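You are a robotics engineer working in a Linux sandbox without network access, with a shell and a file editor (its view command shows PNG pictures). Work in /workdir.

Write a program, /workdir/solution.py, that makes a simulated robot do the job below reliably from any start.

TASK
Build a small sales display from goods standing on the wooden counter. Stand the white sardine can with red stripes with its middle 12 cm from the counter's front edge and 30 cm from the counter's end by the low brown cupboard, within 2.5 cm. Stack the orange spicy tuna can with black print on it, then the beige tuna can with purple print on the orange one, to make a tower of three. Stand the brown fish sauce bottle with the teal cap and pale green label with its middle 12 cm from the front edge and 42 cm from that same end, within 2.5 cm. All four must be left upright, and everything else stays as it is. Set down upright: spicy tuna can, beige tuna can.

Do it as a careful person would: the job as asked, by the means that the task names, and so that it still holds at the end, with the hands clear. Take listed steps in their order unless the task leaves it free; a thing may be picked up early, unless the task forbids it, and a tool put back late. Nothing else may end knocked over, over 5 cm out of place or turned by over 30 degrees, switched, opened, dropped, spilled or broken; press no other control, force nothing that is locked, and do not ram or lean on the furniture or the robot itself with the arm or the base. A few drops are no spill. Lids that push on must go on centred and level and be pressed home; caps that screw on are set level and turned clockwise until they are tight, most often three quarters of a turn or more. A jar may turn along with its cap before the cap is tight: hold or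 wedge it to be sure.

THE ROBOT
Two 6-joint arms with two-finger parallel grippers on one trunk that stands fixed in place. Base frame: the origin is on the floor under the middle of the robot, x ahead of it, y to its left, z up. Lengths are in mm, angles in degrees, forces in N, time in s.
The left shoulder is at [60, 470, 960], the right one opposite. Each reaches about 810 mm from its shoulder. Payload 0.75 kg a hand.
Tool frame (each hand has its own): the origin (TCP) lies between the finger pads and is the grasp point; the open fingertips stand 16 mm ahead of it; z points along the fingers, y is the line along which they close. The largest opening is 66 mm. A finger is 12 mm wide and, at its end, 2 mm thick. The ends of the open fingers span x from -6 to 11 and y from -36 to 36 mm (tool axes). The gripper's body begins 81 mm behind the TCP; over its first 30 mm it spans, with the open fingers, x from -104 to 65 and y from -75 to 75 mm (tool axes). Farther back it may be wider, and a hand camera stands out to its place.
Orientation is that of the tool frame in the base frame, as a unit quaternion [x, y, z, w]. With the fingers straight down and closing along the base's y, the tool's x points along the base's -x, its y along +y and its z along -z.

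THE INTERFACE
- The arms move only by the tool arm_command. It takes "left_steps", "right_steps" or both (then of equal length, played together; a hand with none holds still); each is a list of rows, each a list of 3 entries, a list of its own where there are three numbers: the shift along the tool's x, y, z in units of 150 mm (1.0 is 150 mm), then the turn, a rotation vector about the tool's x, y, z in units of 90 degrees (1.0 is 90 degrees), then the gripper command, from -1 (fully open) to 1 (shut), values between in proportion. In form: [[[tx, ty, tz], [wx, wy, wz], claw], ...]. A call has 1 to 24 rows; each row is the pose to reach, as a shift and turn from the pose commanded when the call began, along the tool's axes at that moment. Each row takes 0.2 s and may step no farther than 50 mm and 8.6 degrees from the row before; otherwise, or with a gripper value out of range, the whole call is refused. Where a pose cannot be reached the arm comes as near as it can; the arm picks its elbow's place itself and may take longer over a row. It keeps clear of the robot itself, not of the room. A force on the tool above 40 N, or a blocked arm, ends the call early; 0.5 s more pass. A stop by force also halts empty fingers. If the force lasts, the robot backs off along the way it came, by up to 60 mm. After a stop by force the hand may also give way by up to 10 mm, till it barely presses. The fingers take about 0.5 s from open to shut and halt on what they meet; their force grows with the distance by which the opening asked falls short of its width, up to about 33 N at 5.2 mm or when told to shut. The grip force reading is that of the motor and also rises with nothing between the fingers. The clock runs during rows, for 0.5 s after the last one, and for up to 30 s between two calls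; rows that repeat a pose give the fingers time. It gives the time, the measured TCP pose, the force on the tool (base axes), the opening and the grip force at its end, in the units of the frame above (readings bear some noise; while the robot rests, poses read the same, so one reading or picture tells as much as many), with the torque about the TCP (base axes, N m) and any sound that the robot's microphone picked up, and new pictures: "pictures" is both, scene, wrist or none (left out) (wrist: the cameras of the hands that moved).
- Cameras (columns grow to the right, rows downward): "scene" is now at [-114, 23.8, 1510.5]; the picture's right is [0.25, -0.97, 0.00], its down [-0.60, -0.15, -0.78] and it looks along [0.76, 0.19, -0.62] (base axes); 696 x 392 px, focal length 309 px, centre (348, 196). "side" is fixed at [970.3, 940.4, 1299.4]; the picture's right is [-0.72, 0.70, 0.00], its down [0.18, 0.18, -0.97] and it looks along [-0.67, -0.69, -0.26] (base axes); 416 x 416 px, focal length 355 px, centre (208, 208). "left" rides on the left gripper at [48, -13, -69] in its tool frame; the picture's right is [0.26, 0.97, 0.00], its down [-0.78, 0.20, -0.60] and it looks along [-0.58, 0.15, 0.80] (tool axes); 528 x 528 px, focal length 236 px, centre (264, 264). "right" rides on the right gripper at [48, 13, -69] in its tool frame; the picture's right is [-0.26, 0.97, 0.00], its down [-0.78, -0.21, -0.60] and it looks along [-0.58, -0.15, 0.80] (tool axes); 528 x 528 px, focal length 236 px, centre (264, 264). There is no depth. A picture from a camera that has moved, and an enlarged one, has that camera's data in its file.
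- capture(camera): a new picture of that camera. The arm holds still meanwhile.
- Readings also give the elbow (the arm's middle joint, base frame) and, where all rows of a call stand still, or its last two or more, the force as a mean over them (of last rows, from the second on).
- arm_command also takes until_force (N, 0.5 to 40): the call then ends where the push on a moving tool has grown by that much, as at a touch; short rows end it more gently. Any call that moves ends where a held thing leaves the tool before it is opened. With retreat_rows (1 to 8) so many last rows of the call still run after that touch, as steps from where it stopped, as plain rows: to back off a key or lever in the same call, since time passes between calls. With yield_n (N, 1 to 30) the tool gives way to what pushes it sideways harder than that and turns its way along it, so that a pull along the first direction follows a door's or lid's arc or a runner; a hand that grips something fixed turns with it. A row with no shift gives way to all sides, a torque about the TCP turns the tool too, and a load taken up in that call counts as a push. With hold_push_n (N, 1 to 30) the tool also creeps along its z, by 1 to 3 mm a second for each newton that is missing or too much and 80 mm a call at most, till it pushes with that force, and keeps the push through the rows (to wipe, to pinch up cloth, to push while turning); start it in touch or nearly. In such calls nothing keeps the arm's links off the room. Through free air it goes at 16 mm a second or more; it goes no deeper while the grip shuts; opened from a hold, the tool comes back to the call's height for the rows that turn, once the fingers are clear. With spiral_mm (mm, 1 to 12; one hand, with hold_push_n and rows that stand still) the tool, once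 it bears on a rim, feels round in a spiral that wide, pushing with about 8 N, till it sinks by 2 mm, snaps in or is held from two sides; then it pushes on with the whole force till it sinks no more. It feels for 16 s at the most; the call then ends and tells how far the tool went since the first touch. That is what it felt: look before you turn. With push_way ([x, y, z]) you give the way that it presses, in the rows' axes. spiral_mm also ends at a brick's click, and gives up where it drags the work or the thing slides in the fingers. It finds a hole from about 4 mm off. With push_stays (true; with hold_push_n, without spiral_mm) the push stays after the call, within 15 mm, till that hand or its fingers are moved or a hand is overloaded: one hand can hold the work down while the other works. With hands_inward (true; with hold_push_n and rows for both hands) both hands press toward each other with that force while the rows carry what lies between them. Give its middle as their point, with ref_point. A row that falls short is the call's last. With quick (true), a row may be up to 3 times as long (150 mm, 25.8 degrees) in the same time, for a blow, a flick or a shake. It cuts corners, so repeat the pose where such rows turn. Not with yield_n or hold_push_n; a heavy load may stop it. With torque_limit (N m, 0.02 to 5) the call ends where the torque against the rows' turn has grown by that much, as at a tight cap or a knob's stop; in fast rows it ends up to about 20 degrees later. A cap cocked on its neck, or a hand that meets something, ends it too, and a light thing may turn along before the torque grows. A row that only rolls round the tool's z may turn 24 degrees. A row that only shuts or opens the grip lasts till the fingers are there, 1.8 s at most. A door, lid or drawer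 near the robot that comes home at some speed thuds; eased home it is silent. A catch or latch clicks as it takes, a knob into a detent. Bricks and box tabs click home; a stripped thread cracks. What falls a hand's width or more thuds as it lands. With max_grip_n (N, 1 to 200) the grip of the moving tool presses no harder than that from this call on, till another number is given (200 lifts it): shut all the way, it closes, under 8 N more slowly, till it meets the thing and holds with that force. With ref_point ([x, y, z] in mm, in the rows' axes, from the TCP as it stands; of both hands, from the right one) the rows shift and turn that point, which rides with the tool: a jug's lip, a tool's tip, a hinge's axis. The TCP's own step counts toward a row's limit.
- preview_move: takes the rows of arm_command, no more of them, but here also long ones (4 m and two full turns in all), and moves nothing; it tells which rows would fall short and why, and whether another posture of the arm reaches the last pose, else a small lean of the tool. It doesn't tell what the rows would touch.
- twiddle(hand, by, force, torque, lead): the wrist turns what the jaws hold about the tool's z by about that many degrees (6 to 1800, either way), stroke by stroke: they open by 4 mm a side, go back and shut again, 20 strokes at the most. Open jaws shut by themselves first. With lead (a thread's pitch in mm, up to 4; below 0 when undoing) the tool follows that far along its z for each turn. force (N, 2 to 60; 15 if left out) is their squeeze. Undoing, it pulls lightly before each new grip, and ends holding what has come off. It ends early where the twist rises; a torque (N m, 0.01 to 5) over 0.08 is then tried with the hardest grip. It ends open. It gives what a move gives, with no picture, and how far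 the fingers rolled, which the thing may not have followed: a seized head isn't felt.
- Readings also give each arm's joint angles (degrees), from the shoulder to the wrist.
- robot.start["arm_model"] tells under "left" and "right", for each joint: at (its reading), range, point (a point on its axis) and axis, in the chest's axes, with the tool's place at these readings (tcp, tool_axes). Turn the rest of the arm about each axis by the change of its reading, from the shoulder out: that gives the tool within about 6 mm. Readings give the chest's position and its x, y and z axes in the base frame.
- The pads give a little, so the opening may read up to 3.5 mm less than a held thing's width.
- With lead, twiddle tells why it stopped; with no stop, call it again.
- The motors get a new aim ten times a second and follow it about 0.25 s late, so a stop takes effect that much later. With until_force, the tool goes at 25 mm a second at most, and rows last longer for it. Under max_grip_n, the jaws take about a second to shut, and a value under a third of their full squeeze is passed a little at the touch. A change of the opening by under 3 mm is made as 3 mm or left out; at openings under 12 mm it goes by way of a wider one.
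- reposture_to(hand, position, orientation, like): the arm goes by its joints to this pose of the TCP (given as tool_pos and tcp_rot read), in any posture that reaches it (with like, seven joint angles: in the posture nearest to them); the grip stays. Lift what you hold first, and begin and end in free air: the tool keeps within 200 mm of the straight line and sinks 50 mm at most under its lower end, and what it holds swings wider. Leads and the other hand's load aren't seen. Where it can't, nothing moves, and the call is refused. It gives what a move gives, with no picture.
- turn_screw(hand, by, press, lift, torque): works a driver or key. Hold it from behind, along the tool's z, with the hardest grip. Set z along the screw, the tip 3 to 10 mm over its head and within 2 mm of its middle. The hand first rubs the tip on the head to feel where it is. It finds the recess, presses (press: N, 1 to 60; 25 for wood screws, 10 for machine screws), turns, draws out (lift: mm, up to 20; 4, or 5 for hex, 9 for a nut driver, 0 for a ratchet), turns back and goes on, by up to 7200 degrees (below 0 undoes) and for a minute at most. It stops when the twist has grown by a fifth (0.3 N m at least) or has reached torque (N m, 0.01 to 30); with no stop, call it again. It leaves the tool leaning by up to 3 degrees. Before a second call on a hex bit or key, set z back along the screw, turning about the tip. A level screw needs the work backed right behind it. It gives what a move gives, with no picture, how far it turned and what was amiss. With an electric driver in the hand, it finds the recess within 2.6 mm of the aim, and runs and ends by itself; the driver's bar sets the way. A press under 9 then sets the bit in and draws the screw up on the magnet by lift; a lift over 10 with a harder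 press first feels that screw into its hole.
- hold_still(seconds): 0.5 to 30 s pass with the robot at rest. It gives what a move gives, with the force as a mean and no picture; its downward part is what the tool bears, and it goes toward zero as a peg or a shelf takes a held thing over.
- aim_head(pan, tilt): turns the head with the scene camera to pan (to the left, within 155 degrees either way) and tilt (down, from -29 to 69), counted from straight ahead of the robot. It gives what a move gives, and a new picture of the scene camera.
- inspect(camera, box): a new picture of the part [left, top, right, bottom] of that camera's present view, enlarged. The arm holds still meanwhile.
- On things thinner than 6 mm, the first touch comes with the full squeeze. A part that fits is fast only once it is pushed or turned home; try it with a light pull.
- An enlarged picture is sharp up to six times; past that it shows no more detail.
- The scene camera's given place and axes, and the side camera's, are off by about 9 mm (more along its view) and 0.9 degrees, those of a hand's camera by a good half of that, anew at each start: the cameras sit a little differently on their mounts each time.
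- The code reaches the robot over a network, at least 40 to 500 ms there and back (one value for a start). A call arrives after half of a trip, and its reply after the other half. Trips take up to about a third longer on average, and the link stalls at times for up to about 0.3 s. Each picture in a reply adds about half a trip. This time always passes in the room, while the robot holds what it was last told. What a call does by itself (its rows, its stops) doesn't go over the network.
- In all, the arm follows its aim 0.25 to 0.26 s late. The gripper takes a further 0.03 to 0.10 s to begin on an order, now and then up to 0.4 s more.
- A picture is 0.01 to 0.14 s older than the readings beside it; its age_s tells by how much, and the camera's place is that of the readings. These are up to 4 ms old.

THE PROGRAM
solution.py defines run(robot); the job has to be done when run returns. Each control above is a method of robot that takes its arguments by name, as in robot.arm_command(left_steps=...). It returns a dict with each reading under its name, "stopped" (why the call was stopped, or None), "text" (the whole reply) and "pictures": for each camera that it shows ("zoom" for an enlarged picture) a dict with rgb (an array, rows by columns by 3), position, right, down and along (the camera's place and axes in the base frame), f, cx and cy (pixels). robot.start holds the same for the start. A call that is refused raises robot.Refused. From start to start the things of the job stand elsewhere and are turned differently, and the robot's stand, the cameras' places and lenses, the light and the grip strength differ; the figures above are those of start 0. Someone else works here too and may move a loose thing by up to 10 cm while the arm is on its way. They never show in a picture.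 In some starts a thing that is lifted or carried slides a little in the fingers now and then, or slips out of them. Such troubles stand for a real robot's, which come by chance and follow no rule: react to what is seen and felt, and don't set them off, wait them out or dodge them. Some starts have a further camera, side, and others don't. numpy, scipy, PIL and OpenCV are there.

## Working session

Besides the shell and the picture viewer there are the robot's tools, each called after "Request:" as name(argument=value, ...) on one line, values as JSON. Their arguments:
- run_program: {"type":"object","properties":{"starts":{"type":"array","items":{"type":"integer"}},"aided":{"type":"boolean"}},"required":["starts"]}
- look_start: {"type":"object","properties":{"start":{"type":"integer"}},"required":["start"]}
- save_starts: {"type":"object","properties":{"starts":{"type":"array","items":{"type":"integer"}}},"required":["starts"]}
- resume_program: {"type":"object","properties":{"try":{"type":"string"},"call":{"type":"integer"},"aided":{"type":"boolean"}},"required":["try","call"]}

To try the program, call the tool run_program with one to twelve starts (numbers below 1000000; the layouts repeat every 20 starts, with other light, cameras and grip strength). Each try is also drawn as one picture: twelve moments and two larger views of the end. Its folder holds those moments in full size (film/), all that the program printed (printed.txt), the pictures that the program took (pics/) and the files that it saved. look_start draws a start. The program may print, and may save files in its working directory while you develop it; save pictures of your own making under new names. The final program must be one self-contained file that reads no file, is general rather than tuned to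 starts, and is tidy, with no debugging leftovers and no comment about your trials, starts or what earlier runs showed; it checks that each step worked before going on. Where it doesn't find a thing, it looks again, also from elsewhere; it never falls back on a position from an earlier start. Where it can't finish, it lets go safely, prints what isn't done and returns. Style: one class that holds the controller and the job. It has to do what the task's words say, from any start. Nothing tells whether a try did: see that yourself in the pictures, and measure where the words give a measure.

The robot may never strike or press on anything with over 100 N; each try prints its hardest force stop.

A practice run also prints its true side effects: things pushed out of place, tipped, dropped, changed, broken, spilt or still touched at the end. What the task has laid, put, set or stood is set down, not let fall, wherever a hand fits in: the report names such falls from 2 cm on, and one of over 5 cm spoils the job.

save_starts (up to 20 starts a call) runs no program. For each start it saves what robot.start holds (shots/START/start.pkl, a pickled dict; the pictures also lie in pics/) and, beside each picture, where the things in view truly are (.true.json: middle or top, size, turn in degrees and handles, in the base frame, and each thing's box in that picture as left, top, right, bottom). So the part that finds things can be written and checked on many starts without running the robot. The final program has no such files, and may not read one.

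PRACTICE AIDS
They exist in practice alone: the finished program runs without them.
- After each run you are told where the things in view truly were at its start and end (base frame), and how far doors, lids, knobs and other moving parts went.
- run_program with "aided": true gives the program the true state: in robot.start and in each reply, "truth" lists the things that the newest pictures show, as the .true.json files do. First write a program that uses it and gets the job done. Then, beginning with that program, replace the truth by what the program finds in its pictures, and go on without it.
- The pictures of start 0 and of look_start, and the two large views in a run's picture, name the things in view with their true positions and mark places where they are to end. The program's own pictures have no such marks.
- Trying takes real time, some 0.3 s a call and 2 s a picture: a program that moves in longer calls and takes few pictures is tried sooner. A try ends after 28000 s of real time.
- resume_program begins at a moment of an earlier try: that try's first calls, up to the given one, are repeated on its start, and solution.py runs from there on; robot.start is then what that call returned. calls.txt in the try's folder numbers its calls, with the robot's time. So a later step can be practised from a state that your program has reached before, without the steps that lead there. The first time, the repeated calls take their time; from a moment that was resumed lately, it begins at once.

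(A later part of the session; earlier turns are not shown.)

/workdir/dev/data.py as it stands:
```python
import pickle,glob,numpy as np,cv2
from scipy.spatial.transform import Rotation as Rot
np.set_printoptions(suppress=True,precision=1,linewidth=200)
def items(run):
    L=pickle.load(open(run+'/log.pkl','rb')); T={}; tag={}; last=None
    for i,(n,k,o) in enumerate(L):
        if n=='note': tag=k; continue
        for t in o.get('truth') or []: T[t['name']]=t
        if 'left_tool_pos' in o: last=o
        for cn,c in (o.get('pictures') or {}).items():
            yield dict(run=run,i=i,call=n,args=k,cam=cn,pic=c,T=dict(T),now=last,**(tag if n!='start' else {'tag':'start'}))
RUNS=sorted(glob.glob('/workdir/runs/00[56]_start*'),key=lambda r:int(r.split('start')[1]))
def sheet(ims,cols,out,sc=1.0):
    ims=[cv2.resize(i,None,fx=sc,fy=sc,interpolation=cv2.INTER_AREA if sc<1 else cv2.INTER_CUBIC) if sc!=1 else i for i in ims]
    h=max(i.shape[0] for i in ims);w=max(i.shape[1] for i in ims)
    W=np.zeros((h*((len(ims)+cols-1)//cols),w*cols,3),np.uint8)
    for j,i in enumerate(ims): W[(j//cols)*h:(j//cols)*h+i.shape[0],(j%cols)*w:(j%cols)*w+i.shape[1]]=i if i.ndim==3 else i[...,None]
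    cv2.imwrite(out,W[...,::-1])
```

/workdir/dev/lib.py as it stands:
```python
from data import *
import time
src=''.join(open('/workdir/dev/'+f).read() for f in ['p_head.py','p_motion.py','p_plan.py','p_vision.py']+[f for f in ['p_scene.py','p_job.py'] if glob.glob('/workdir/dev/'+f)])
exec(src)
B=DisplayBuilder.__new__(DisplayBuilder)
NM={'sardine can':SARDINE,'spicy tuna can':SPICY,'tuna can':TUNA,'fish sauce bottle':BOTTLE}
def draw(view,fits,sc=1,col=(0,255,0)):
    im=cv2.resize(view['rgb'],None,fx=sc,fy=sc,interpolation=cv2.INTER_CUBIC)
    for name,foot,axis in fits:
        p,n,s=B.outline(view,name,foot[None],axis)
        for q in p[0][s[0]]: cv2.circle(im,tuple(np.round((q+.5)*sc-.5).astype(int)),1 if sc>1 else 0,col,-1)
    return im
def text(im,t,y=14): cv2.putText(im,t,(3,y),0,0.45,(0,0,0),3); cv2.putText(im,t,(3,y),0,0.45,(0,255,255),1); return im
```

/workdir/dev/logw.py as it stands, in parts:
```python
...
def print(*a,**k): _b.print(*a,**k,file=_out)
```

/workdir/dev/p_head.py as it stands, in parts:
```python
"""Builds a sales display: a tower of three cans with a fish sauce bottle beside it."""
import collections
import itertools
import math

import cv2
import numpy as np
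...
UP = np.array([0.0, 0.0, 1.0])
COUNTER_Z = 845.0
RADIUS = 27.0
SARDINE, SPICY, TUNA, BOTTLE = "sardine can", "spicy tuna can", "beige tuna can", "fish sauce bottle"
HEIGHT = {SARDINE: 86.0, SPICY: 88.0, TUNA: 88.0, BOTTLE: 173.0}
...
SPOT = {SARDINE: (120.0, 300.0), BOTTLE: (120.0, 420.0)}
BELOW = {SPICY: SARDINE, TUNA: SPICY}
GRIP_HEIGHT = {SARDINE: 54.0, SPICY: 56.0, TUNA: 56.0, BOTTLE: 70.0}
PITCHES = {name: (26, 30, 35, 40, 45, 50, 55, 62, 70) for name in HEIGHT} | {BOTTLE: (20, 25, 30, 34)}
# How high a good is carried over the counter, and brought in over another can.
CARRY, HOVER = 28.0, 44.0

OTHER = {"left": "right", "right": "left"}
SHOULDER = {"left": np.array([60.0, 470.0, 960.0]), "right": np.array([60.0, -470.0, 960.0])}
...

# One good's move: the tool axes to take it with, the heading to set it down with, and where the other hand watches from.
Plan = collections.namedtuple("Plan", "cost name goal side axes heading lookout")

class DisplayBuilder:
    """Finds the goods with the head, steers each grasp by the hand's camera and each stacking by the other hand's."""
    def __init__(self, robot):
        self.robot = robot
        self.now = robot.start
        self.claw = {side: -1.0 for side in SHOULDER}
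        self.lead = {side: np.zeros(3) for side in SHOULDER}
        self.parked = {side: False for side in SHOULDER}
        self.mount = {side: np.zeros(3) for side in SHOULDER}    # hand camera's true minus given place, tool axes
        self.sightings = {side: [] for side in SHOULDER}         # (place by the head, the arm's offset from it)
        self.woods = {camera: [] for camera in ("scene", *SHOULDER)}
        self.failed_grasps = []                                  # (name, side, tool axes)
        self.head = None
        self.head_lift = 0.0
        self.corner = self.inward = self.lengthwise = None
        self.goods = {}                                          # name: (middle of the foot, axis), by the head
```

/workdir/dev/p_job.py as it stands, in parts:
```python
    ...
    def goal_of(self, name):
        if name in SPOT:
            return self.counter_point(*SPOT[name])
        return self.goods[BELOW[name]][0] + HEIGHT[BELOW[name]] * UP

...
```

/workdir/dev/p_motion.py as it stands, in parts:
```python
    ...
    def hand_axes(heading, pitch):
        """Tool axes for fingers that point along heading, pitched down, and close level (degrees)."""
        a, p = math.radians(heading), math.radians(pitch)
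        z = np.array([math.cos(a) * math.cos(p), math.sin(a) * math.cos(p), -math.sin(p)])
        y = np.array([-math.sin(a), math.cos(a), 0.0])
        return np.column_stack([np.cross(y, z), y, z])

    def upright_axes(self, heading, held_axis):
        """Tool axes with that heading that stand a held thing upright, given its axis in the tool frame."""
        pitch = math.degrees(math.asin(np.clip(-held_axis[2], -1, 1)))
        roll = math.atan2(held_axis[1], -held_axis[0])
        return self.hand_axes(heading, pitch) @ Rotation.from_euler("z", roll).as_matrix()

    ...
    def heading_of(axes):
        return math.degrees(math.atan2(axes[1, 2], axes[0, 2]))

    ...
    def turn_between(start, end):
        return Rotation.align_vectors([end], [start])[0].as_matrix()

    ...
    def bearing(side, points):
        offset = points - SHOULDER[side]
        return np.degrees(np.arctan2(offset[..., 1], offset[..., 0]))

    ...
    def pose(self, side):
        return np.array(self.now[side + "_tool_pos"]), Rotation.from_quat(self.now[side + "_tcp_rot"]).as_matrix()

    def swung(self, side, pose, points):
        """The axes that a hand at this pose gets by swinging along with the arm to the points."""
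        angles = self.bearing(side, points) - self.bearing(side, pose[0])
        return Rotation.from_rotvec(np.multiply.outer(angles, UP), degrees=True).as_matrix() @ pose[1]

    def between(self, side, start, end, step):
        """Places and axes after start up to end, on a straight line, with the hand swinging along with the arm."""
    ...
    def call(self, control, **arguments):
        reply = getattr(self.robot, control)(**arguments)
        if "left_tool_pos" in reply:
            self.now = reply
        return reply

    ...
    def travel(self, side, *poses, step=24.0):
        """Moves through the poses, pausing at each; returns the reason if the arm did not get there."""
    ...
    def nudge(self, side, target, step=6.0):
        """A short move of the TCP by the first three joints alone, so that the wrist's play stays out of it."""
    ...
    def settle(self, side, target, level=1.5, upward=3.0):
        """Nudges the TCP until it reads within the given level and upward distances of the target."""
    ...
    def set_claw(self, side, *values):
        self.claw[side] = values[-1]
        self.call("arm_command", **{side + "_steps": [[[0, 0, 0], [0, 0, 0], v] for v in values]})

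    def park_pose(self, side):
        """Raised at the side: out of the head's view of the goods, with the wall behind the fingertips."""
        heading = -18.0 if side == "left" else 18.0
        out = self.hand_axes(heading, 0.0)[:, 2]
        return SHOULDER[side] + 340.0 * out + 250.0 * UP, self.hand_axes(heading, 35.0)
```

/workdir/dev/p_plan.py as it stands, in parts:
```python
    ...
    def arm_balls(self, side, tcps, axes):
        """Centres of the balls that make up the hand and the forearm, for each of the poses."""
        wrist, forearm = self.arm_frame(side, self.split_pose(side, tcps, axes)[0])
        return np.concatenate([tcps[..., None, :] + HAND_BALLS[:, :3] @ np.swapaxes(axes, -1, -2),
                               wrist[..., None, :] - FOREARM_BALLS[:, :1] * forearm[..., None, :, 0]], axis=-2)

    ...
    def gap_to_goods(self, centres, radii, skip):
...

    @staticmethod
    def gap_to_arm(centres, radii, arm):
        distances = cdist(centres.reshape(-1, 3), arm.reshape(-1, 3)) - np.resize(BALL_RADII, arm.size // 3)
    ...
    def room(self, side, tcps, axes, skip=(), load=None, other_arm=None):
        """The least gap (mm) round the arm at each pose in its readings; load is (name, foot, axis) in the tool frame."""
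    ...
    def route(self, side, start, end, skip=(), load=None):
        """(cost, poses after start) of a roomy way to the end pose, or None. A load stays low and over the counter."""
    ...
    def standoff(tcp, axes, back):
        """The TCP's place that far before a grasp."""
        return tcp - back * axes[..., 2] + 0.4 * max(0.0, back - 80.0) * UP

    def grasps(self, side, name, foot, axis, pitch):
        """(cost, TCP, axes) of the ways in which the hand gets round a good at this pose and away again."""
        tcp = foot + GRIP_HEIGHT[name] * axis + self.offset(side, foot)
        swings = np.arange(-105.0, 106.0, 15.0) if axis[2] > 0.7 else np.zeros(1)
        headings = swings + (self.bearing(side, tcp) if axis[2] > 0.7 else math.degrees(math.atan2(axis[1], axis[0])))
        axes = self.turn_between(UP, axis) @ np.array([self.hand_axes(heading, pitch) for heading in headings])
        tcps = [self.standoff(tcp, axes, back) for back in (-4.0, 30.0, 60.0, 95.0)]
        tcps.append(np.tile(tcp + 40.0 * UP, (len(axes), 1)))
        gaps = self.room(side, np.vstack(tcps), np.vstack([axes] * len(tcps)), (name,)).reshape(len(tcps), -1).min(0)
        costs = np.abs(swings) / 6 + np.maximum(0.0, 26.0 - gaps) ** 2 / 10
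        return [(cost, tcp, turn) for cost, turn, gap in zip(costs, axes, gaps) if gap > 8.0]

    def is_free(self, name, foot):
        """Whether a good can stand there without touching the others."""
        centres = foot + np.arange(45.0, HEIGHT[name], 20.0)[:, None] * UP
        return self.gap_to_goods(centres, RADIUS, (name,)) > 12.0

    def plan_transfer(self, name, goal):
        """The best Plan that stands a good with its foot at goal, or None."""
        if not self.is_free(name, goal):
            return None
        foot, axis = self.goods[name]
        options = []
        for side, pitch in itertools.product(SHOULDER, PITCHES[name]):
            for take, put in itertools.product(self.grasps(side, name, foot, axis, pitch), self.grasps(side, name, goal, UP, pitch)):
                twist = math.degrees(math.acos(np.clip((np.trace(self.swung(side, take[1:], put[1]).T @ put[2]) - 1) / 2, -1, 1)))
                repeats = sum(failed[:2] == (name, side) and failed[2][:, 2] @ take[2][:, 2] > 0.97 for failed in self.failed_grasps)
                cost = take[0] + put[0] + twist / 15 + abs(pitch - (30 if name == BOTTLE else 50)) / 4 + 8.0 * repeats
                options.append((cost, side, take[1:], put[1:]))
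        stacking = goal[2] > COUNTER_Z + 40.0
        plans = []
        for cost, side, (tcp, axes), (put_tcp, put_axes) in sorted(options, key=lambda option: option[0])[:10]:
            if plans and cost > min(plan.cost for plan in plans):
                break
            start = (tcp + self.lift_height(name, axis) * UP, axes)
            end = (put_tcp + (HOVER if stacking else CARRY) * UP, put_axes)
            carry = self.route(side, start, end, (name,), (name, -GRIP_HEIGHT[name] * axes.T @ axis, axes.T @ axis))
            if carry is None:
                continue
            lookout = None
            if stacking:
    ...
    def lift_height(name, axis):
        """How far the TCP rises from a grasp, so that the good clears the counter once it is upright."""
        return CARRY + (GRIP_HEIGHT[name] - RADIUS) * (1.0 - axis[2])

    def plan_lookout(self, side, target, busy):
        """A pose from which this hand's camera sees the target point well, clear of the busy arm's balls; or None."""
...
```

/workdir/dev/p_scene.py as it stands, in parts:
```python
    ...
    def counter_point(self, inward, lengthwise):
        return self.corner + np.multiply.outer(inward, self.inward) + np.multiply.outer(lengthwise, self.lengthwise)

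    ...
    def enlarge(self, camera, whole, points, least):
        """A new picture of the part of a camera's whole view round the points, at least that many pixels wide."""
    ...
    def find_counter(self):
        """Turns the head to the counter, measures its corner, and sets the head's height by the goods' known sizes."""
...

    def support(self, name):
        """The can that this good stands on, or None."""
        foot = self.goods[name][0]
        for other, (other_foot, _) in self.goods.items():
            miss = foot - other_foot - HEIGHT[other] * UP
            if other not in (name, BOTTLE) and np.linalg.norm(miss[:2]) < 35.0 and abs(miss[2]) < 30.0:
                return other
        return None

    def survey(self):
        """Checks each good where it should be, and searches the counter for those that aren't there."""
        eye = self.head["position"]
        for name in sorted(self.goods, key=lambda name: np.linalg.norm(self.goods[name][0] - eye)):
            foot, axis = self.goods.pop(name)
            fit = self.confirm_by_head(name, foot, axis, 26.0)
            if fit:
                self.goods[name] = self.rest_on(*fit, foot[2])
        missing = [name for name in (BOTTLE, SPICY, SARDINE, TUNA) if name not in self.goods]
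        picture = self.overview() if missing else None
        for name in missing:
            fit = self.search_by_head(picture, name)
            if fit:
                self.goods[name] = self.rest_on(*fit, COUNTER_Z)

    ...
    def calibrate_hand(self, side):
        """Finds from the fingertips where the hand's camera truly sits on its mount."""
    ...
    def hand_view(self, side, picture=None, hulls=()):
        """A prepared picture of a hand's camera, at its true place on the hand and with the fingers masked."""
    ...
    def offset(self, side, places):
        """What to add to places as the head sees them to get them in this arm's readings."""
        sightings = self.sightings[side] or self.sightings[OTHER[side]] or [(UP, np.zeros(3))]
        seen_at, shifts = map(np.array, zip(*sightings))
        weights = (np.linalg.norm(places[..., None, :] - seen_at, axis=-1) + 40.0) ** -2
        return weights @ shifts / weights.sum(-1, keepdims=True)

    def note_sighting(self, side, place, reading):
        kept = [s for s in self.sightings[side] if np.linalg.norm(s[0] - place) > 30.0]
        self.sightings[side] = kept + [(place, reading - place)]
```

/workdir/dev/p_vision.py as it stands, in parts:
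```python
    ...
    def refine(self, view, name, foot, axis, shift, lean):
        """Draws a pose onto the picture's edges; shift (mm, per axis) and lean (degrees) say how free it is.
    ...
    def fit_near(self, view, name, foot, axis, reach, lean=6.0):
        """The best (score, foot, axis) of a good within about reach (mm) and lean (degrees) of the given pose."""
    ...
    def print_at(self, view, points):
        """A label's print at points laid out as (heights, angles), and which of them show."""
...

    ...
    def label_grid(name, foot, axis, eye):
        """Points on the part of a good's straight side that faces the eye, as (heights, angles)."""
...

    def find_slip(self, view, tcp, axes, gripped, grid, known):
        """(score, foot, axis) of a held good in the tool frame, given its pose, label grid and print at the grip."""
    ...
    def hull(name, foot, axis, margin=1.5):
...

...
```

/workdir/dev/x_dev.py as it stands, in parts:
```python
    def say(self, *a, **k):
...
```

```bash
cd /workdir/dev; cat > simplan.py <<'EOF'
from lib import *
import json,sys
class R: pass
def setpose(b,side,pose):
    b.now[side+'_tool_pos']=pose[0]; b.now[side+'_tcp_rot']=Rot.from_matrix(pose[1]).as_quat()
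def layout(s):
    T={}
    for f in glob.glob(f'/workdir/shots/{s}/pics/*.true.json'):
        for t in json.load(open(f))['things']: T[t['name']]=t
    r=R(); r.start={}; b=DisplayBuilder(r); b.say=lambda *a,**k:None
    top=T['counter front']['top']; b.corner=np.array([top[0]-130,top[1]+670,845.]); b.inward=np.array([1.,0,0]); b.lengthwise=np.array([0,-1.,0])
    for k,n in NM.items():
        if k in T: b.goods[n]=(np.r_[T[k]['centre'][:2],845.],UP)
    for side in SHOULDER: setpose(b,side,b.park_pose(side))
    return b
def describe(b,p):
    name,goal=p.name,p.goal; foot,axis=b.goods[name]; side=p.side
    pitch=math.degrees(math.asin((p.axes.T@axis)[2]*-1)); tcp=foot+GRIP_HEIGHT[name]*axis
    out=f'{name[:5]} {side[0]} c{p.cost:.0f} p{pitch:.0f} s{b.heading_of(p.axes)-b.bearing(side,tcp):.0f}/{p.heading-b.bearing(side,goal):.0f}'
    ok=True
    if p.lookout:
        w=OTHER[side]; r=b.route(w,b.park_pose(w),p.lookout); ok&=r is not None; setpose(b,w,p.lookout)
    gaps=[b.room(side,b.standoff(tcp,p.axes,k)[None],p.axes[None],(name,))[0] for k in (150,120,95,30,0)]
    back=next(k for k,g in zip((150,120,95),gaps) if g>8)
    r=b.route(side,b.park_pose(side),(b.standoff(tcp,p.axes,back),p.axes)); ok&=r is not None
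    out+=f' b{back} g{min(gaps[2:]):.0f}'
    put=b.hand_axes(p.heading,pitch); end=(goal+(GRIP_HEIGHT[name]+(HOVER if p.lookout else CARRY))*UP,put)
    r=b.route(side,(tcp+b.lift_height(name,axis)*UP,p.axes),end,(name,),(name,-GRIP_HEIGHT[name]*p.axes.T@axis,p.axes.T@axis))
    if r: out+=' z'+','.join(f'{q[0][2]-845-GRIP_HEIGHT[name]:.0f}' for q in r[1])
    ok&=r is not None
    b.goods[name]=(goal,UP)
    r=b.route(side,(goal+GRIP_HEIGHT[name]*UP-95*put[:,2],put),b.park_pose(side)); ok&=r is not None
    if p.lookout:
        r=b.route(w,p.lookout,b.park_pose(w)); ok&=r is not None; setpose(b,w,b.park_pose(w))
    return out+('' if ok else ' NOROUTE')
if __name__=='__main__':
  for s in range(20):
    b=layout(s); t=time.time(); line=[]
    if len(b.goods)<4: print(s,'missing',list(b.goods)); continue
    for name in (SARDINE,SPICY,TUNA,BOTTLE):
        goal=b.goal_of(name); p=b.plan_transfer(name,goal)
        if p: line.append(describe(b,p))
        else: line.append(name[:5]+' NONE'); b.goods[name]=(goal,UP)
    print(s,' | '.join(line),f'{time.time()-t:.1f}s')
EOF
python3 simplan.py
```

```text
0 sardi l c9 p62 s-15/0 b150 g21 z28,28 | spicy l c4 p55 s0/0 b150 g34 z28,130,130 | beige r c14 p35 s-15/0 b150 g34 z28,218,218 | fish  r c5 p30 s15/15 b150 g27 z28 1.5s
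1 sardi r c10 p35 s15/15 b150 g23 z28 | spicy l c4 p55 s0/-0 b150 g31 z28,130,130 | beige r c34 p45 s-75/0 b150 g19 z28,218,218 | fish  r c5 p30 s-15/-15 b150 g26 z28 1.1s
2 sardi l c14 p62 s-15/15 b150 g23 z28,28 | spicy l c5 p55 s0/0 b150 g25 z28,130,130 | beige r c42 p35 s45/0 b150 g13 z138,138,218,218 | fish  r c5 p30 s-15/-15 b150 g26 z28 2.2s
3 sardi l c11 p70 s-15/0 b150 g23 z28,28 | spicy l c4 p55 s0/0 b150 g28 z130 | beige r c6 p50 s0/0 b150 g28 z28,218,218 | fish  r c5 p30 s15/15 b150 g28 z28 1.3s
4 sardi l c17 p70 s-30/0 b150 g21 z28,28 | spicy l c4 p55 s0/0 b150 g28 z28,130,130 | beige r c64 p30 s60/-0 b150 g9 z138,138,218,218 | fish  r c5 p30 s15/15 b150 g26 z28 1.8s
5 sardi l c7 p55 s-15/0 b150 g22 z28,28 | spicy l c5 p55 s0/0 b150 g26 z130 | beige r c9 p50 s-15/0 b150 g30 z28,218,218 | fish  r c6 p34 s-15/-15 b150 g30 z28 1.3s
6 sardi l c6 p70 s0/0 b150 g26 z28,28 | spicy l c5 p55 s-0/0 b150 g26 z130 | beige r c16 p50 s-45/0 b150 g28 z28,218,218 | fish  r c5 p30 s15/15 b150 g26 z28 1.2s
7 sardi l c14 p62 s-15/30 b150 g25 z28,28 | spicy l c4 p55 s0/0 b150 g27 z28,130,130 | beige r c24 p30 s15/-0 b150 g26 z138,138,218,218 | fish  r c5 p30 s15/15 b150 g26 z28 2.0s
8 sardi l c21 p70 s0/30 b150 g19 z28,28 | spicy l c4 p55 s0/-0 b150 g33 z28,130,130 | beige r c8 p45 s0/0 b150 g31 z28,218,218 | fish  r c5 p30 s15/15 b150 g27 z28 0.9s
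9 sardi l c10 p70 s-15/0 b150 g24 z28,28 | spicy l c4 p55 s0/-0 b150 g30 z28,130,130 | beige r c63 p26 s60/0 b150 g10 z138,138,218,218 | fish  r c5 p30 s15/15 b150 g26 z28 1.6s
10 sardi l c7 p55 s-15/-0 b150 g21 z28,28 | spicy l c4 p55 s0/-0 b150 g26 z28,130,130 | beige r c33 p45 s-90/0 b95 g22 z98,98,218,218 | fish  r c5 p30 s15/15 b150 g26 z28 1.0s
11 sardi l c3 p62 s0/0 b150 g39 z28,28 | spicy r c3 p50 s0/0 b150 g41 z130 | beige r c11 p55 s-15/0 b150 g24 z28,218,218 | fish  r c5 p30 s-15/-15 b150 g26 z28 1.0s
12 sardi l c3 p62 s0/0 b150 g25 z28,28 | spicy l c6 p62 s0/0 b150 g44 z130 | beige r c42 p40 s45/0 b150 g14 z138,138,218,218 | fish  r c5 p30 s-15/-15 b150 g26 z28 1.8s
13 sardi l c19 p70 s-15/-0 b150 g17 z28,28 | spicy l c5 p55 s0/0 b150 g33 z130 | beige l c24 p26 s15/15 b150 g25 z28,218,218 | fish  r c5 p30 s-15/-15 b150 g30 z28 1.3s
14 sardi l c13 p70 s-15/15 b150 g24 z28,28 | spicy l c5 p55 s0/0 b150 g29 z28,130,130 | beige r c41 p26 s45/0 b150 g25 z138,138,218,218 | fish  r c5 p30 s15/15 b150 g27 z28 1.4s
15 sardi l c31 p50 s0/75 b150 g24 z63,63,63,28 | spicy l c4 p55 s0/-0 b150 g34 z98,130,130 | beige r c8 p45 s0/0 b150 g25 z28,218,218 | fish  r c5 p30 s-15/-15 b150 g26 z28 1.2s
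16 sardi l c10 p55 s-15/15 b150 g24 z28,28 | spicy l c4 p55 s0/0 b150 g27 z28,130,130 | beige r c49 p45 s-90/0 b95 g15 z98,98,218,218 | fish  r c5 p30 s-15/-15 b150 g26 z28 1.5s
17 sardi l c6 p55 s-15/0 b150 g24 z28,28 | spicy l c4 p55 s0/0 b150 g33 z130 | beige r c19 p45 s-45/0 b150 g24 z28,218,218 | fish  r c5 p30 s-15/-15 b150 g27 z28 1.0s
18 sardi l c17 p70 s-15/30 b150 g25 z28 | spicy l c4 p55 s0/-0 b150 g33 z28,130,130 | beige r c15 p45 s-30/0 b150 g40 z28,218,218 | fish  r c5 p30 s15/15 b150 g26 z28 1.2s
19 sardi l c9 p70 s0/15 b150 g25 z28,28 | spicy l c4 p55 s0/-0 b150 g30 z28,130,130 | beige r c15 p45 s-30/0 b150 g40 z28,218,218 | fish  r c5 p30 s-15/-15 b150 g26 z28 1.1s
```

```bash
cd /workdir/dev; python3 - <<'EOF'
s=open('p_plan.py').read()
a=s.index('    def grasps('); b=s.index('    @staticmethod\n    def lift_height')
s=s[:a]+'''    def grasps(self, side, name, foot, axis, pitch):
        """The TCP, and the costs and axes of the ways in which the hand gets round a good at this pose and away again."""
        tcp = foot + GRIP_HEIGHT[name] * axis + self.offset(side, foot)
        swings = np.arange(-105.0, 106.0, 15.0) if axis[2] > 0.7 else np.zeros(1)
        headings = swings + (self.bearing(side, tcp) if axis[2] > 0.7 else math.degrees(math.atan2(axis[1], axis[0])))
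        axes = self.turn_between(UP, axis) @ np.array([self.hand_axes(heading, pitch) for heading in headings])
        tcps = [self.standoff(tcp, axes, back) for back in (-4.0, 30.0, 60.0, 95.0)]
        tcps.append(np.tile(tcp + 40.0 * UP, (len(axes), 1)))
        gaps = self.room(side, np.vstack(tcps), np.vstack([axes] * len(tcps)), (name,)).reshape(len(tcps), -1).min(0)
        costs = np.abs(swings) / 9 + np.maximum(0.0, 26.0 - gaps) ** 2 / 6
        return tcp, costs[gaps > 8.0], axes[gaps > 8.0]

    def is_free(self, name, foot):
        """Whether a good can stand there without touching the others."""
        centres = foot + np.arange(45.0, HEIGHT[name], 20.0)[:, None] * UP
        return self.gap_to_goods(centres, RADIUS, (name,)) > 12.0

    def grasp_pairs(self, name, goal):
        """(cost, side, pose to take a good, pose to stand it at goal), cheapest first."""
        pairs = []
        for side, pitch in itertools.product(SHOULDER, PITCHES[name] if self.is_free(name, goal) else ()):
            tcp, take_costs, takes = self.grasps(side, name, *self.goods[name], pitch)
            put_tcp, put_costs, puts = self.grasps(side, name, goal, UP, pitch) if len(takes) else (goal, [], [])
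            for take_cost, take in zip(take_costs, takes):
                carried = self.swung(side, (tcp, take), put_tcp)
                take_cost += abs(pitch - (30 if name == BOTTLE else 50)) / 4
                take_cost += 8.0 * sum(failed.name == name and failed.axes[:, 2] @ take[:, 2] > 0.97 for failed in self.failures)
                for put_cost, put in zip(put_costs, puts):
                    twist = math.acos(min(1.0, max(-1.0, (np.sum(carried * put) - 1) / 2)))
                    pairs.append((take_cost + put_cost + 2.5 * twist, side, (tcp, take), (put_tcp, put)))
        return sorted(pairs, key=lambda pair: pair[0])

    def plan_transfer(self, name, goal):
        """The best plan that stands a good with its foot at goal, or None.

        A plan names the arm, the tool axes to take the good with, the heading to set it down with and,
        for stacking, the pose from which the other hand watches.
        """
        axis, stacking, best = self.goods[name][1], goal[2] > COUNTER_Z + 40.0, None
        for cost, side, (tcp, axes), (put_tcp, put_axes) in self.grasp_pairs(name, goal)[:12]:
            if best and cost > best.cost:
                break
            start = (tcp + self.lift_height(name, axis) * UP, axes)
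            end = (put_tcp + (HOVER if stacking else CARRY) * UP, put_axes)
            carry = self.route(side, start, end, (name,), (name, -GRIP_HEIGHT[name] * axes.T @ axis, axes.T @ axis))
            if carry is None:
                continue
            lookout = None
            if stacking:
                way = [(self.standoff(tcp, axes, 150.0), axes), (tcp, axes), start, *carry[1], (put_tcp, put_axes)]
                busy = np.vstack([self.arm_balls(side, *self.between(side, a, b, 60.0)) for a, b in zip(way, way[1:])])
                lookout = self.plan_lookout(OTHER[side], goal, busy)
            cost += carry[0] / 150.0
            if (lookout or not stacking) and (best is None or cost < best.cost):
                best = SimpleNamespace(cost=cost, name=name, goal=goal, side=side, axes=axes,
                                       heading=self.heading_of(put_axes), lookout=lookout)
        return best

    def spare_spots(self, name, near):
        """Places on the counter, nearest first, where a good is clear of the others and of the display's places."""
        spots = self.counter_point(*np.array(list(itertools.product((75.0, 130.0, 185.0), np.arange(70.0, 850.0, 55.0)))).T)
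        taken = [foot + share * HEIGHT[other] * axis for other, (foot, axis) in self.goods.items() if other != name
                 for share in (0.0, 1.0)] + [self.counter_point(*spot) for spot in SPOT.values()]
        spots = spots[cdist(spots[:, :2], np.array(taken)[:, :2]).min(1) > 100.0]
        return spots[np.argsort(np.linalg.norm(spots - near, axis=1))]

    def plan_aside(self, name):
        """A plan that stands a good on a spare spot nearby, or None."""
        plans = (self.plan_transfer(name, spot) for spot in self.spare_spots(name, self.goods[name][0])[:10])
        return min(itertools.islice(filter(None, plans), 4), key=lambda plan: plan.cost, default=None)

    def plan_detour(self, name, goal):
        """A plan that moves this good or one in its way to a spare spot, with the cost of the whole way round; or None."""
        def after(other, spot, planner):
            pose, self.goods[other] = self.goods[other], (spot, UP)
            result = planner(name, goal)
            self.goods[other] = pose
            return result

        options, plans = [], []
        for other in list(self.goods):
            if self.standing_on(other) or (other != BOTTLE and self.in_place(other)):
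                continue
            for spot in self.spare_spots(other, self.goods[other][0])[:16]:
                second = after(other, spot, self.grasp_pairs)
                first = second and self.grasp_pairs(other, spot)
                if first:
                    options.append((first[0][0] + second[0][0] + np.linalg.norm(spot - self.goods[other][0]) / 100, other, spot))
        for _, other, spot in sorted(options, key=lambda option: option[0])[:6]:
            second = after(other, spot, self.plan_transfer)
            first = second and self.plan_transfer(other, spot)
            if first:
                first.cost += second.cost + DETOUR_COST
                plans.append(first)
        return min(plans, key=lambda plan: plan.cost, default=None)

'''+s[b:]
open('p_plan.py','w').write(s)

s=open('p_head.py').read()
a=s.index('\n# One good\'s move'); b=s.index('\n\nclass ')
s=s[:a]+s[b:]
s=s.replace('import collections\n','').replace('import math\n','import math\nfrom types import SimpleNamespace\n')
s=s.replace('CARRY, HOVER = 28.0, 44.0','CARRY, HOVER = 28.0, 44.0\n# What one more grasp weighs against a tight or high way, in the costs of plans.\nDETOUR_COST = 12.0')
s=s.replace('''        self.failed_grasps = []                                  # (name, side, tool axes)
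''','''        self.failures = []                                       # plans that did not work out
        self.held = None                                         # the good in a hand
        self.last_seen = None                                    # (side, name, foot in that arm's readings)
''')
open('p_head.py','w').write(s)
EOF
cat > p_job.py <<'EOF'
    # ------------------------------------------------------------------ taking

    def go(self, side, end):
        """Moves the empty hand to a pose by a way that has room; tells whether it got there."""
        way = self.route(side, self.pose(side), end)
        stopped = "no way" if way is None else self.travel(side, *way[1])
        self.say("go", side, way and round(way[0]), stopped)
        return not stopped

    def park(self, side):
        if self.parked[side]:
            return
        if self.corner is None or not self.go(side, self.park_pose(side)):
            tcp, axes = self.pose(side)
            self.travel(side, (np.r_[tcp[:2], max(tcp[2], 1170.0)], axes))
            self.travel(side, self.park_pose(side))
        self.parked[side] = True

    def holds(self, side):
        return 44.0 < self.now[side + "_finger_gap"] < 60.0

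    def withdraw(self, side, distance=95.0):
        """Opens the hand gently and draws it back along its fingers."""
        if self.claw[side] > -1.0:
            self.set_claw(side, -0.6, -0.8, -1.0, -1.0)
        tcp, axes = self.pose(side)
        if distance > 40.0:
            self.nudge(side, tcp - 32.0 * axes[:, 2], step=8.0)
        if distance > 0.0:
            self.travel(side, (tcp - distance * axes[:, 2], axes))

    def steer_to(self, plan):
        """Brings the open hand round a good by its camera, in stages.

        Returns the good's foot and axis in the arm's readings and the turn by which the hand's true axes
        differ from the read ones; or draws back and returns None.
        """
        side, name, axes = plan.side, plan.name, plan.axes
        (place, true_axis), height = self.goods[name], GRIP_HEIGHT[name]
        foot, axis = place + self.offset(side, place), true_axis
        has_room = lambda back: self.room(side, self.standoff(foot + height * axis, axes, back)[None], axes[None], (name,)) > 15.0
        stages = [next(filter(has_room, (150.0, 125.0)), 100.0), 75.0, 36.0, 0.0]
        leans = []
        for _ in range(9):
            back = stages[0]
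            target = self.standoff(foot + height * axis, axes, back)
            if not leans:
                stopped = not self.go(side, (target, axes))
            elif np.linalg.norm(target - self.pose(side)[0]) > 20.0:
                stopped = self.travel(side, (target, axes), step=20.0 if back > 60.0 else 10.0)
            else:
                stopped = None
            self.last_seen = None
            if stopped or (back < 60.0 and self.settle(side, target, 2.0, 4.0)):
                break
            view = self.hand_view(side)
            reach, lean = (48.0, 7.0) if not leans else (18.0 if back > 60.0 else 10.0, 3.0)
            score, seen, axis = self.fit_near(view, name, foot, axis, reach, lean)
            tcp, turn = self.pose(side)
            miss = turn.T @ (seen + height * axis - tcp)
            self.say("look", side, name, back, round(score, 2), "miss", miss, "lean", np.degrees(axis - true_axis), "jump", seen - foot, fit=(name, seen, axis), view=view)
            middle = seen + 44.0 * axis - self.offset(side, place)
            if score < 0.43 or self.gap_to_goods(middle[None], 0.0, (name,)) < 10.0:
                break
            self.last_seen = (side, name, seen + height * (axis - true_axis))
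            if np.linalg.norm(seen - foot) > (32.0 if self.sightings[side] else 45.0):
                break
            foot = seen
            leans.append(turn.T @ (axis - true_axis))
            if back > 60.0:
                along = plan.axes.T @ true_axis + np.mean(leans, axis=0)
                axes = plan.axes @ Rotation.from_euler("z", np.clip(math.atan2(-along[1], -along[0]), -0.17, 0.17)).as_matrix()
            if back > 60.0 or (back > 0.0 and abs(miss[1]) < 5.0):
                stages.pop(0)
            elif back == 0.0 and abs(miss[1]) < 3.0 and np.linalg.norm(miss) < 7.0:
                self.note_sighting(side, place, self.last_seen[2])
                self.last_seen = None
                return foot, axis, self.turn_between(turn.T @ true_axis + np.mean(leans, axis=0), turn.T @ true_axis)
        if leans:
            tcp, turn = self.pose(side)
            self.withdraw(side, 95.0 - (foot + height * axis - tcp) @ turn[:, 2])
        return None

    def take(self, plan):
        """Grips a good, notes how it sits in the hand and lifts it; tells whether it was gripped."""
        side, name = plan.side, plan.name
        found = self.steer_to(plan)
        if found is None:
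            return False
        tcp, axes = self.pose(side)
        foot, axis, tilt = axes.T @ (found[0] - tcp), axes.T @ found[1], found[2]
        self.set_claw(side, -0.75, -0.6, -0.45, 0.0, 1.0, 1.0, 1.0)
        if not self.holds(side):
            self.withdraw(side)
            return False
        view = self.hand_view(side)
        tcp, axes = self.pose(side)
        foot[1] -= foot[1] + GRIP_HEIGHT[name] * axis[1]
        score, foot, axis = self.refine(view, name, tcp + axes @ foot, axes @ axis, 2.5, 1.0)
        self.say("grip", self.now[side + "_finger_gap"], self.now[side + "_finger_force"], round(score, 2), axes.T @ (foot - tcp), np.degrees(axes.T @ axis), fit=(name, foot, axis), view=view)
        grid = self.label_grid(name, foot, axis, view["position"])
        load = (name, axes.T @ (foot - tcp), axes.T @ axis)
        self.held = SimpleNamespace(side=side, load=load, gripped=load, tilt=tilt,
                                    grid=(grid - tcp) @ axes, print=self.print_at(view, grid))
        lifted = tcp + self.lift_height(name, self.goods.pop(name)[1]) * UP
        self.travel(side, (lifted, axes), step=10.0)
        return True

    # ------------------------------------------------------------------ carrying and setting down

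    def check_load(self):
        """Looks how the held good sits in the hand now; tells whether it is still there."""
        held = self.held
        if not self.holds(held.side):
            return False
        view = self.hand_view(held.side)
        tcp, axes = self.pose(held.side)
        score, foot, axis = self.find_slip(view, tcp, axes, held.gripped, held.grid, held.print)
        self.say("load", round(score, 2), "grip", round(-foot @ axis, 1), "swing", np.degrees(axis - held.gripped[2]), self.now[held.side + "_finger_gap"], fit=(held.load[0], tcp + axes @ foot, axes @ axis), view=view)
        if score > 0.5:
            held.load = (held.load[0], foot, axis)
        return True

    def held_foot(self):
        """The held good's foot in the arm's readings, and the same as the head would see it."""
        tcp, axes = self.pose(self.held.side)
        foot = tcp + axes @ self.held.tilt @ self.held.load[1]
        return foot, foot - self.offset(self.held.side, foot)

    def pose_to_stand(self, heading, foot):
        """The tool pose at which the held good stands upright with its foot there."""
        axes = self.upright_axes(heading, self.held.tilt @ self.held.load[2])
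        return foot - axes @ self.held.tilt @ self.held.load[1], axes

    def carry(self, goal, heading, slide_allowed):
        """Brings the held good upright over goal, looking at it on the way; tells whether it got there."""
        side = self.held.side
        hover = goal + self.offset(side, goal) + (HOVER if goal[2] > COUNTER_Z + 40.0 else CARRY) * UP
        arrived = False
        for _ in range(5):
            if not self.check_load():
                return False
            if arrived:
                return True
            name, foot, axis = self.held.load
            if -foot @ axis > GRIP_HEIGHT[name] + slide_allowed:
                return False
            tcp, axes = self.pose(side)
            start = (tcp + max(0.0, COUNTER_Z + CARRY - self.held_foot()[1][2]) * UP, axes)
            way = self.route(side, start, self.pose_to_stand(heading, hover), load=self.held.load)
            self.say("carry", way and (round(way[0]), np.array([p[0] for p in way[1]]).round().tolist()))
            if way is None:
                return False
            leg = list(itertools.takewhile(lambda pose: pose[0][2] < start[0][2] + 40.0, way[1]))
            if not leg or np.linalg.norm(leg[-1][0] - start[0]) < 50.0:
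                leg = way[1]
            arrived = len(leg) == len(way[1])
            stopped = self.travel(side, start, *leg, step=22.0)
            if stopped:
                self.say("stopped", stopped)
                return False
        return False

    def lower_to_counter(self, heading, place):
        """Sets the held good upright on the counter at that place, feeling for it; tells whether it stands there."""
        side = self.held.side
        floor = place + self.offset(side, place)
        end = self.pose_to_stand(heading, floor + 14.0 * UP)
        if self.travel(side, end, step=8.0) or self.settle(side, end[0], 2.5, 9.0):
            return False
        stalls = 0
        for _ in range(10):
            before = self.pose(side)[0]
            stopped = self.nudge(side, np.r_[end[0][:2], before[2] - 7.0], step=3.5)
            self.say("lower", self.held_foot()[0] - floor, self.now[side + "_contact_force"], stopped)
            if stopped or not self.holds(side):
                break
            stalls = stalls + 1 if before[2] - self.pose(side)[0][2] < 2.0 else 0
            if stalls > (0 if self.held_foot()[0][2] < floor[2] + 6.0 else 1):
                break
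        return self.holds(side)

    def watch(self, side, name, foot, reach):
        """A standing good's (foot, axis) as this hand's camera sees it, or None."""
        view = self.hand_view(side)
        score, foot, axis = self.fit_near(view, name, foot, UP, reach, 7.0)
        self.say("watch", name, round(score, 2), foot, np.degrees(axis[:2]), fit=(name, foot, axis), view=view)
        return (foot, axis) if score > 0.43 else None

    def lower_onto_can(self, lower):
        """Centres the held can over the lower one by the other hand's pictures and sets it on it; tells whether it did."""
        side, name = self.held.side, self.held.load[0]
        watcher, lower_name = OTHER[side], BELOW[name]
        whole = self.call("capture", camera=watcher)["pictures"][watcher]
        top = lower[0] + HEIGHT[lower_name] * lower[1]
        region = top + np.array(list(itertools.product((-45, 45), (-45, 45), (-95, 120))))
        upper, searches, pressed_at = (top + (HOVER - 10.0) * lower[1], lower[1]), [(40.0, 10.0)], None
        for _ in range(12):
            picture = self.enlarge(watcher, whole, region, 200)
            view = self.hand_view(watcher, picture)
            for reach, lean in searches:
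                score, *seen = self.fit_near(view, name, *upper, reach, lean)
                if score > 0.5:
                    break
            upper, searches = seen, [(12.0, 4.0), (36.0, 10.0)]
            under = self.hand_view(watcher, picture, [self.hull(name, *upper)])
            lower_score, *lower = self.fit_near(under, lower_name, *lower, 6.0, 2.0)
            level = self.turn_between(lower[1], UP)
            miss = level @ (lower[0] + HEIGHT[lower_name] * lower[1] - upper[0])
            lean = level @ upper[1]
            off, gap = np.linalg.norm(miss[:2]), -miss[2] - RADIUS * np.linalg.norm(lean[:2])
            self.say("stack", round(score, 2), round(lower_score, 2), "miss", miss, "lean", np.degrees(lean[:2]), "gap", round(gap, 1), self.now[side + "_contact_force"], fit=(name, *upper), fit2=(lower_name, *lower), view=view)
            if min(score, lower_score) < 0.38 or not self.holds(side):
                return False
            tcp, axes = self.pose(side)
            stalled = pressed_at is not None and pressed_at - tcp[2] < 1.5
            if off < 6.0 and np.linalg.norm(lean[:2]) < 0.12 and gap < (9.0 if stalled else 1.5):
                return True
            foot, pressed_at = self.held_foot()[0], None
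            if gap < 4.0:
                stopped = self.nudge(side, tcp + (11.0 - gap) * UP)
            elif np.linalg.norm(lean[:2]) > 0.075 or gap > 24.0:
                axes = self.upright_axes(self.heading_of(axes), axes.T @ lean)
                target = foot + np.r_[miss[:2], 16.0 - gap] - axes @ self.held.tilt @ self.held.load[1]
                stopped = self.travel(side, (target, axes), step=8.0)
                upper[1] = lower[1]
            elif off > 3.5:
                target = tcp + np.r_[miss[:2], max(10.0 - gap, -8.0)]
                stopped = self.nudge(side, target) or self.settle(side, target, 2.0, 5.0)
            else:
                stopped, pressed_at = self.nudge(side, tcp + np.r_[miss[:2], -gap - 2.5], step=3.0), tcp[2]
            if stopped:
                self.say("stopped", stopped)
                return False
            upper[0] = upper[0] + level.T @ (self.held_foot()[0] - foot)
        return False

    def put_down(self):
        """Stands the held good on the counter where it is, or else on the nearest spare spot."""
        side, name = self.held.side, self.held.load[0]
        here = np.r_[self.held_foot()[1][:2], COUNTER_Z]
        for spot in [here, *self.spare_spots(name, here)[:8]]:
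            if self.holds(side) and self.is_free(name, spot):
                pitch = -math.degrees(math.asin(self.held.load[2][2]))
                tcp, _, options = self.grasps(side, name, spot, UP, pitch)
                carried = self.swung(side, self.pose(side), tcp)
                heading = self.heading_of(max(options, key=lambda axes: np.sum(axes * carried), default=carried))
                low = spot is here and self.held_foot()[1][2] < COUNTER_Z + CARRY + 15.0 and (carried @ self.held.load[2])[2] > 0.9
                if low:
                    heading = self.heading_of(carried)
                if (low or (len(options) and self.carry(spot, heading, math.inf))) and self.lower_to_counter(heading, spot):
                    return
        if self.holds(side):
            self.lower_to_counter(self.heading_of(self.pose(side)[1]), np.r_[self.held_foot()[1][:2], COUNTER_Z])

    def let_go(self, height):
        """Frees the hand from its good, which stands at that height or has slipped out."""
        side, name = self.held.side, self.held.load[0]
        reading, place = self.held_foot()
        self.goods[name] = (np.r_[place[:2], height], UP)
        if self.holds(side):
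            self.last_seen = (side, name, reading)
            self.withdraw(side)
        else:
            tcp, axes = self.pose(side)
            self.travel(side, (tcp + 45.0 * UP - 20.0 * axes[:, 2], axes), step=12.0)
            self.withdraw(side, 40.0)
        self.held = None

    def transfer(self, plan):
        """Takes a good and stands it at the plan's goal; tells whether all of that went as meant."""
        side, name, goal = plan.side, plan.name, plan.goal
        self.say("transfer", name, side, round(plan.cost, 1), "pitch", round(math.degrees(math.asin(-plan.axes[2, 2]))), "swing", round(self.heading_of(plan.axes) - self.bearing(side, self.goods[name][0])), round(plan.heading - self.bearing(side, goal)), "to", (goal - self.corner) @ np.array([self.inward, self.lengthwise, UP]).T)
        if plan.lookout:
            watcher, place = OTHER[side], self.goods[BELOW[name]][0]
            lower = self.go(watcher, plan.lookout) and self.watch(watcher, BELOW[name], place + self.offset(watcher, place), 48.0)
            if not lower:
                return False
            if not self.sightings[watcher]:
                self.note_sighting(watcher, place, lower[0])
        if not self.take(plan):
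            return False
        done = self.carry(goal, plan.heading, slide_allowed=14.0)
        done = done and (self.lower_onto_can(lower) if plan.lookout else self.lower_to_counter(plan.heading, goal))
        self.say("done", done, self.now[side + "_finger_gap"])
        if not done:
            self.put_down()
        self.let_go(goal[2] if done else COUNTER_Z)
        return done

    # ------------------------------------------------------------------ the job

    def goal_of(self, name):
        if name in SPOT:
            return self.counter_point(*SPOT[name])
        return self.goods[BELOW[name]][0] + HEIGHT[BELOW[name]] * UP

    def standing_on(self, name):
        """The can that stands on this good, or None."""
        top = self.goods[name][0] + HEIGHT[name] * UP
        return next((other for other, (foot, _) in self.goods.items() if np.linalg.norm(foot - top) < 40.0), None)

    def in_place(self, name):
        if name not in self.goods or self.goods[name][1][2] < 0.9 or (name in BELOW and not self.in_place(BELOW[name])):
            return False
        allowed = (14.0 if name in SPOT else 12.0) + (6.0 if self.standing_on(name) else 0.0)
        return np.linalg.norm(self.goods[name][0] - self.goal_of(name)) < allowed

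    def next_plan(self, name):
        """The next move that helps this good to its place, or None."""
        top = name
        while self.standing_on(top):
            top = self.standing_on(top)
        if top != name or self.goods[name][1][2] < 0.9:
            plan = self.plan_aside(top)
            if plan or top != name:
                return plan
        direct = self.plan_transfer(name, self.goal_of(name))
        if direct and direct.cost < DETOUR_COST + 20.0:
            return direct
        detour = self.plan_detour(name, self.goal_of(name))
        self.say("direct", direct and round(direct.cost), "detour", detour and round(detour.cost))
        return min(filter(None, (direct, detour)), key=lambda plan: plan.cost, default=None)

    def build(self):
        for side in SHOULDER:
            self.park(side)
            self.calibrate_hand(side)
        self.find_counter()
        for _ in range(16):
            self.say("state", *[f"{n[:5]} {(self.goods[n][0] - self.corner) @ np.array([self.inward, self.lengthwise, UP]).T}" for n in self.goods])
            name = next((name for name in HEIGHT if not self.in_place(name)), None)
            if name is None:
                return
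            if name not in self.goods:
                raise RuntimeError(f"the {name} is not to be seen")
            plan = self.next_plan(name)
            if plan is None:
                raise RuntimeError(f"no arm gets the {name} to its place")
            self.last_seen = None
            if not self.transfer(plan):
                self.failures.append(plan)
            for side in (plan.side, OTHER[plan.side]):
                self.park(side)
            self.survey()
            if self.last_seen and self.last_seen[1] in self.goods:
                side, name, reading = self.last_seen
                self.note_sighting(side, self.goods[name][0], reading)
        raise RuntimeError("too many attempts")

EOF
python3 - <<'EOF'
s=open('/workdir/dev/p_scene.py').read()
a=s.index('    def support('); b=s.index('    def survey')
s=s[:a]+s[b:]
open('/workdir/dev/p_scene.py','w').write(s)
s=open('/workdir/dev/simplan.py').read()
a=s.index("    for name in (SARDINE")
s=s[:a]+'''    for _ in range(8):
        name=next((n for n in HEIGHT if not b.in_place(n)),None)
        if not name: break
        p=b.next_plan(name)
        if p: line.append(describe(b,p)+('' if np.allclose(p.goal,b.goal_of(p.name)) else ' ASIDE %s'%((p.goal-b.corner)[:2].round())))
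        else: line.append(name[:5]+' NONE'); b.goods[name]=(b.goal_of(name),UP)
    print(s,' | '.join(line),f'{time.time()-t:.1f}s')
'''
open('/workdir/dev/simplan.py','w').write(s)
EOF
python3 simplan.py
```

```text
0 sardi l c8 p55 s-30/0 b150 g25 z28,28 | spicy l c7 p55 s0/0 b150 g34 z28,130,130 | beige r c19 p35 s-15/0 b150 g34 z28,218,218 | fish  r c5 p30 s15/15 b150 g27 z28 2.0s
1 sardi r c10 p35 s15/15 b150 g23 z28 | spicy l c7 p55 s0/-0 b150 g31 z28,130,130 | fish  r c33 p30 s-15/-15 b150 g26 z28 ASIDE [  75. -675.] | beige r c17 p45 s-15/0 b150 g33 z28,218,218 | fish  r c5 p30 s-15/-15 b150 g27 z28 9.2s
2 sardi l c15 p62 s-15/15 b150 g23 z28,28 | spicy l c8 p55 s0/0 b150 g25 z28,130,130 | fish  r c34 p30 s-15/-15 b150 g26 z28 ASIDE [ 130. -730.] | beige r c18 p40 s-15/0 b150 g28 z28,218,218 | fish  r c5 p30 s15/15 b150 g27 z28 11.5s
3 sardi l c11 p70 s-30/0 b150 g29 z28 | spicy l c7 p55 s0/0 b150 g28 z130 | beige r c12 p50 s0/0 b150 g28 z28,218,218 | fish  r c4 p30 s-15/-15 b150 g28 z28 1.5s
4 sardi l c18 p70 s-30/0 b150 g21 z28,28 | spicy l c7 p55 s0/0 b150 g28 z28,130,130 | fish  r c38 p30 s15/15 b150 g26 z28 ASIDE [ 130. -730.] | beige r c22 p30 s-15/-15 b150 g27 z218 | fish  r c6 p30 s-15/-15 b150 g26 z28 10.0s
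5 sardi l c8 p55 s-15/0 b150 g22 z28,28 | spicy l c8 p55 s0/0 b150 g26 z130 | beige r c15 p50 s-15/0 b150 g30 z28,218,218 | fish  r c6 p34 s-15/-15 b150 g30 z28 2.1s
6 sardi l c7 p70 s0/0 b150 g26 z28,28 | spicy l c8 p55 s-0/0 b150 g26 z130 | beige r c19 p50 s-45/0 b150 g28 z28,218,218 | fish  r c5 p30 s15/15 b150 g26 z28 1.5s
7 sardi l c12 p62 s-15/30 b150 g25 z28,28 | spicy l c7 p55 s0/0 b150 g27 z28,130,130 | beige r c30 p30 s15/-0 b150 g26 z138,138,218,218 | fish  r c4 p30 s15/15 b150 g26 z28 2.7s
8 sardi l c25 p70 s0/30 b150 g19 z28,28 | spicy l c7 p55 s0/-0 b150 g33 z28,130,130 | beige r c14 p45 s0/0 b150 g31 z28,218,218 | fish  r c5 p30 s-15/-15 b150 g27 z28 2.4s
9 sardi l c10 p70 s-15/0 b150 g24 z28,28 | spicy l c7 p55 s0/-0 b150 g30 z28,130,130 | fish  r c34 p30 s15/15 b150 g26 z28 ASIDE [ 185. -675.] | beige r c17 p45 s-15/0 b150 g30 z28,218,218 | fish  r c5 p30 s15/15 b150 g26 z28 10.9s
10 sardi l c8 p55 s-30/-0 b150 g25 z28,28 | spicy l c7 p55 s0/-0 b150 g26 z28,130,130 | fish  r c33 p30 s15/15 b150 g26 z28 ASIDE [ 130. -675.] | beige r c17 p45 s-15/0 b150 g25 z28,218,218 | fish  r c5 p30 s-15/-15 b150 g26 z28 9.4s
11 sardi l c4 p62 s0/0 b150 g39 z28,28 | spicy r c6 p50 s0/0 b150 g41 z130 | beige r c16 p55 s-15/0 b150 g24 z28,218,218 | fish  r c5 p30 s-15/-15 b150 g26 z28 2.0s
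12 sardi l c4 p62 s0/0 b150 g25 z28,28 | spicy l c8 p50 s-15/0 b150 g31 z130 | fish  r c35 p30 s-15/-15 b150 g26 z28 ASIDE [ 185. -730.] | beige r c19 p40 s-15/0 b150 g28 z218 | fish  r c6 p30 s-15/-15 b150 g26 z28 9.8s
13 sardi l c26 p70 s-15/-0 b150 g17 z28,28 | spicy l c8 p55 s0/0 b150 g33 z130 | beige l c29 p26 s15/15 b150 g25 z28,218,218 | fish  r c5 p30 s-15/-15 b150 g30 z28 2.0s
14 sardi l c12 p70 s-15/15 b150 g24 z28,28 | spicy l c8 p55 s0/0 b150 g29 z28,130,130 | beige r c50 p26 s45/0 b150 g25 z138,138,218,218 | fish  r c4 p30 s-15/-15 b150 g27 z28 7.9s
15 spicy l c19 p62 s0/0 b150 g46 z28 ASIDE [ 75. -70.] | sardi l c3 p55 s-0/-0 b150 g24 z28 | spicy l c8 p50 s-15/0 b150 g29 z130 | beige r c14 p45 s0/0 b150 g25 z28,218,218 | fish  r c5 p30 s-15/-15 b150 g26 z28 12.2s
16 sardi l c9 p55 s-15/15 b150 g24 z28,28 | spicy l c7 p55 s0/0 b150 g27 z28,130,130 | fish  r c29 p30 s-15/-15 b150 g26 z28 ASIDE [ 130. -675.] | beige r c12 p50 s0/0 b150 g27 z28,218,218 | fish  r c5 p30 s-15/-15 b150 g26 z28 11.2s
17 sardi l c6 p55 s-15/0 b150 g24 z28,28 | spicy l c7 p55 s0/0 b150 g33 z130 | beige r c22 p45 s-45/0 b150 g24 z28,218,218 | fish  r c5 p30 s-15/-15 b150 g27 z28 1.7s
18 sardi l c15 p70 s-15/30 b150 g25 z28 | spicy l c7 p55 s0/-0 b150 g33 z28,130,130 | beige r c19 p45 s-30/0 b150 g40 z28,218,218 | fish  r c5 p30 s-15/-15 b150 g26 z28 2.1s
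19 sardi l c10 p70 s0/15 b150 g25 z28,28 | spicy l c7 p55 s0/-0 b150 g30 z28,130,130 | beige r c19 p45 s-30/0 b150 g40 z28,218,218 | fish  r c5 p30 s15/15 b150 g26 z28 1.9s
```

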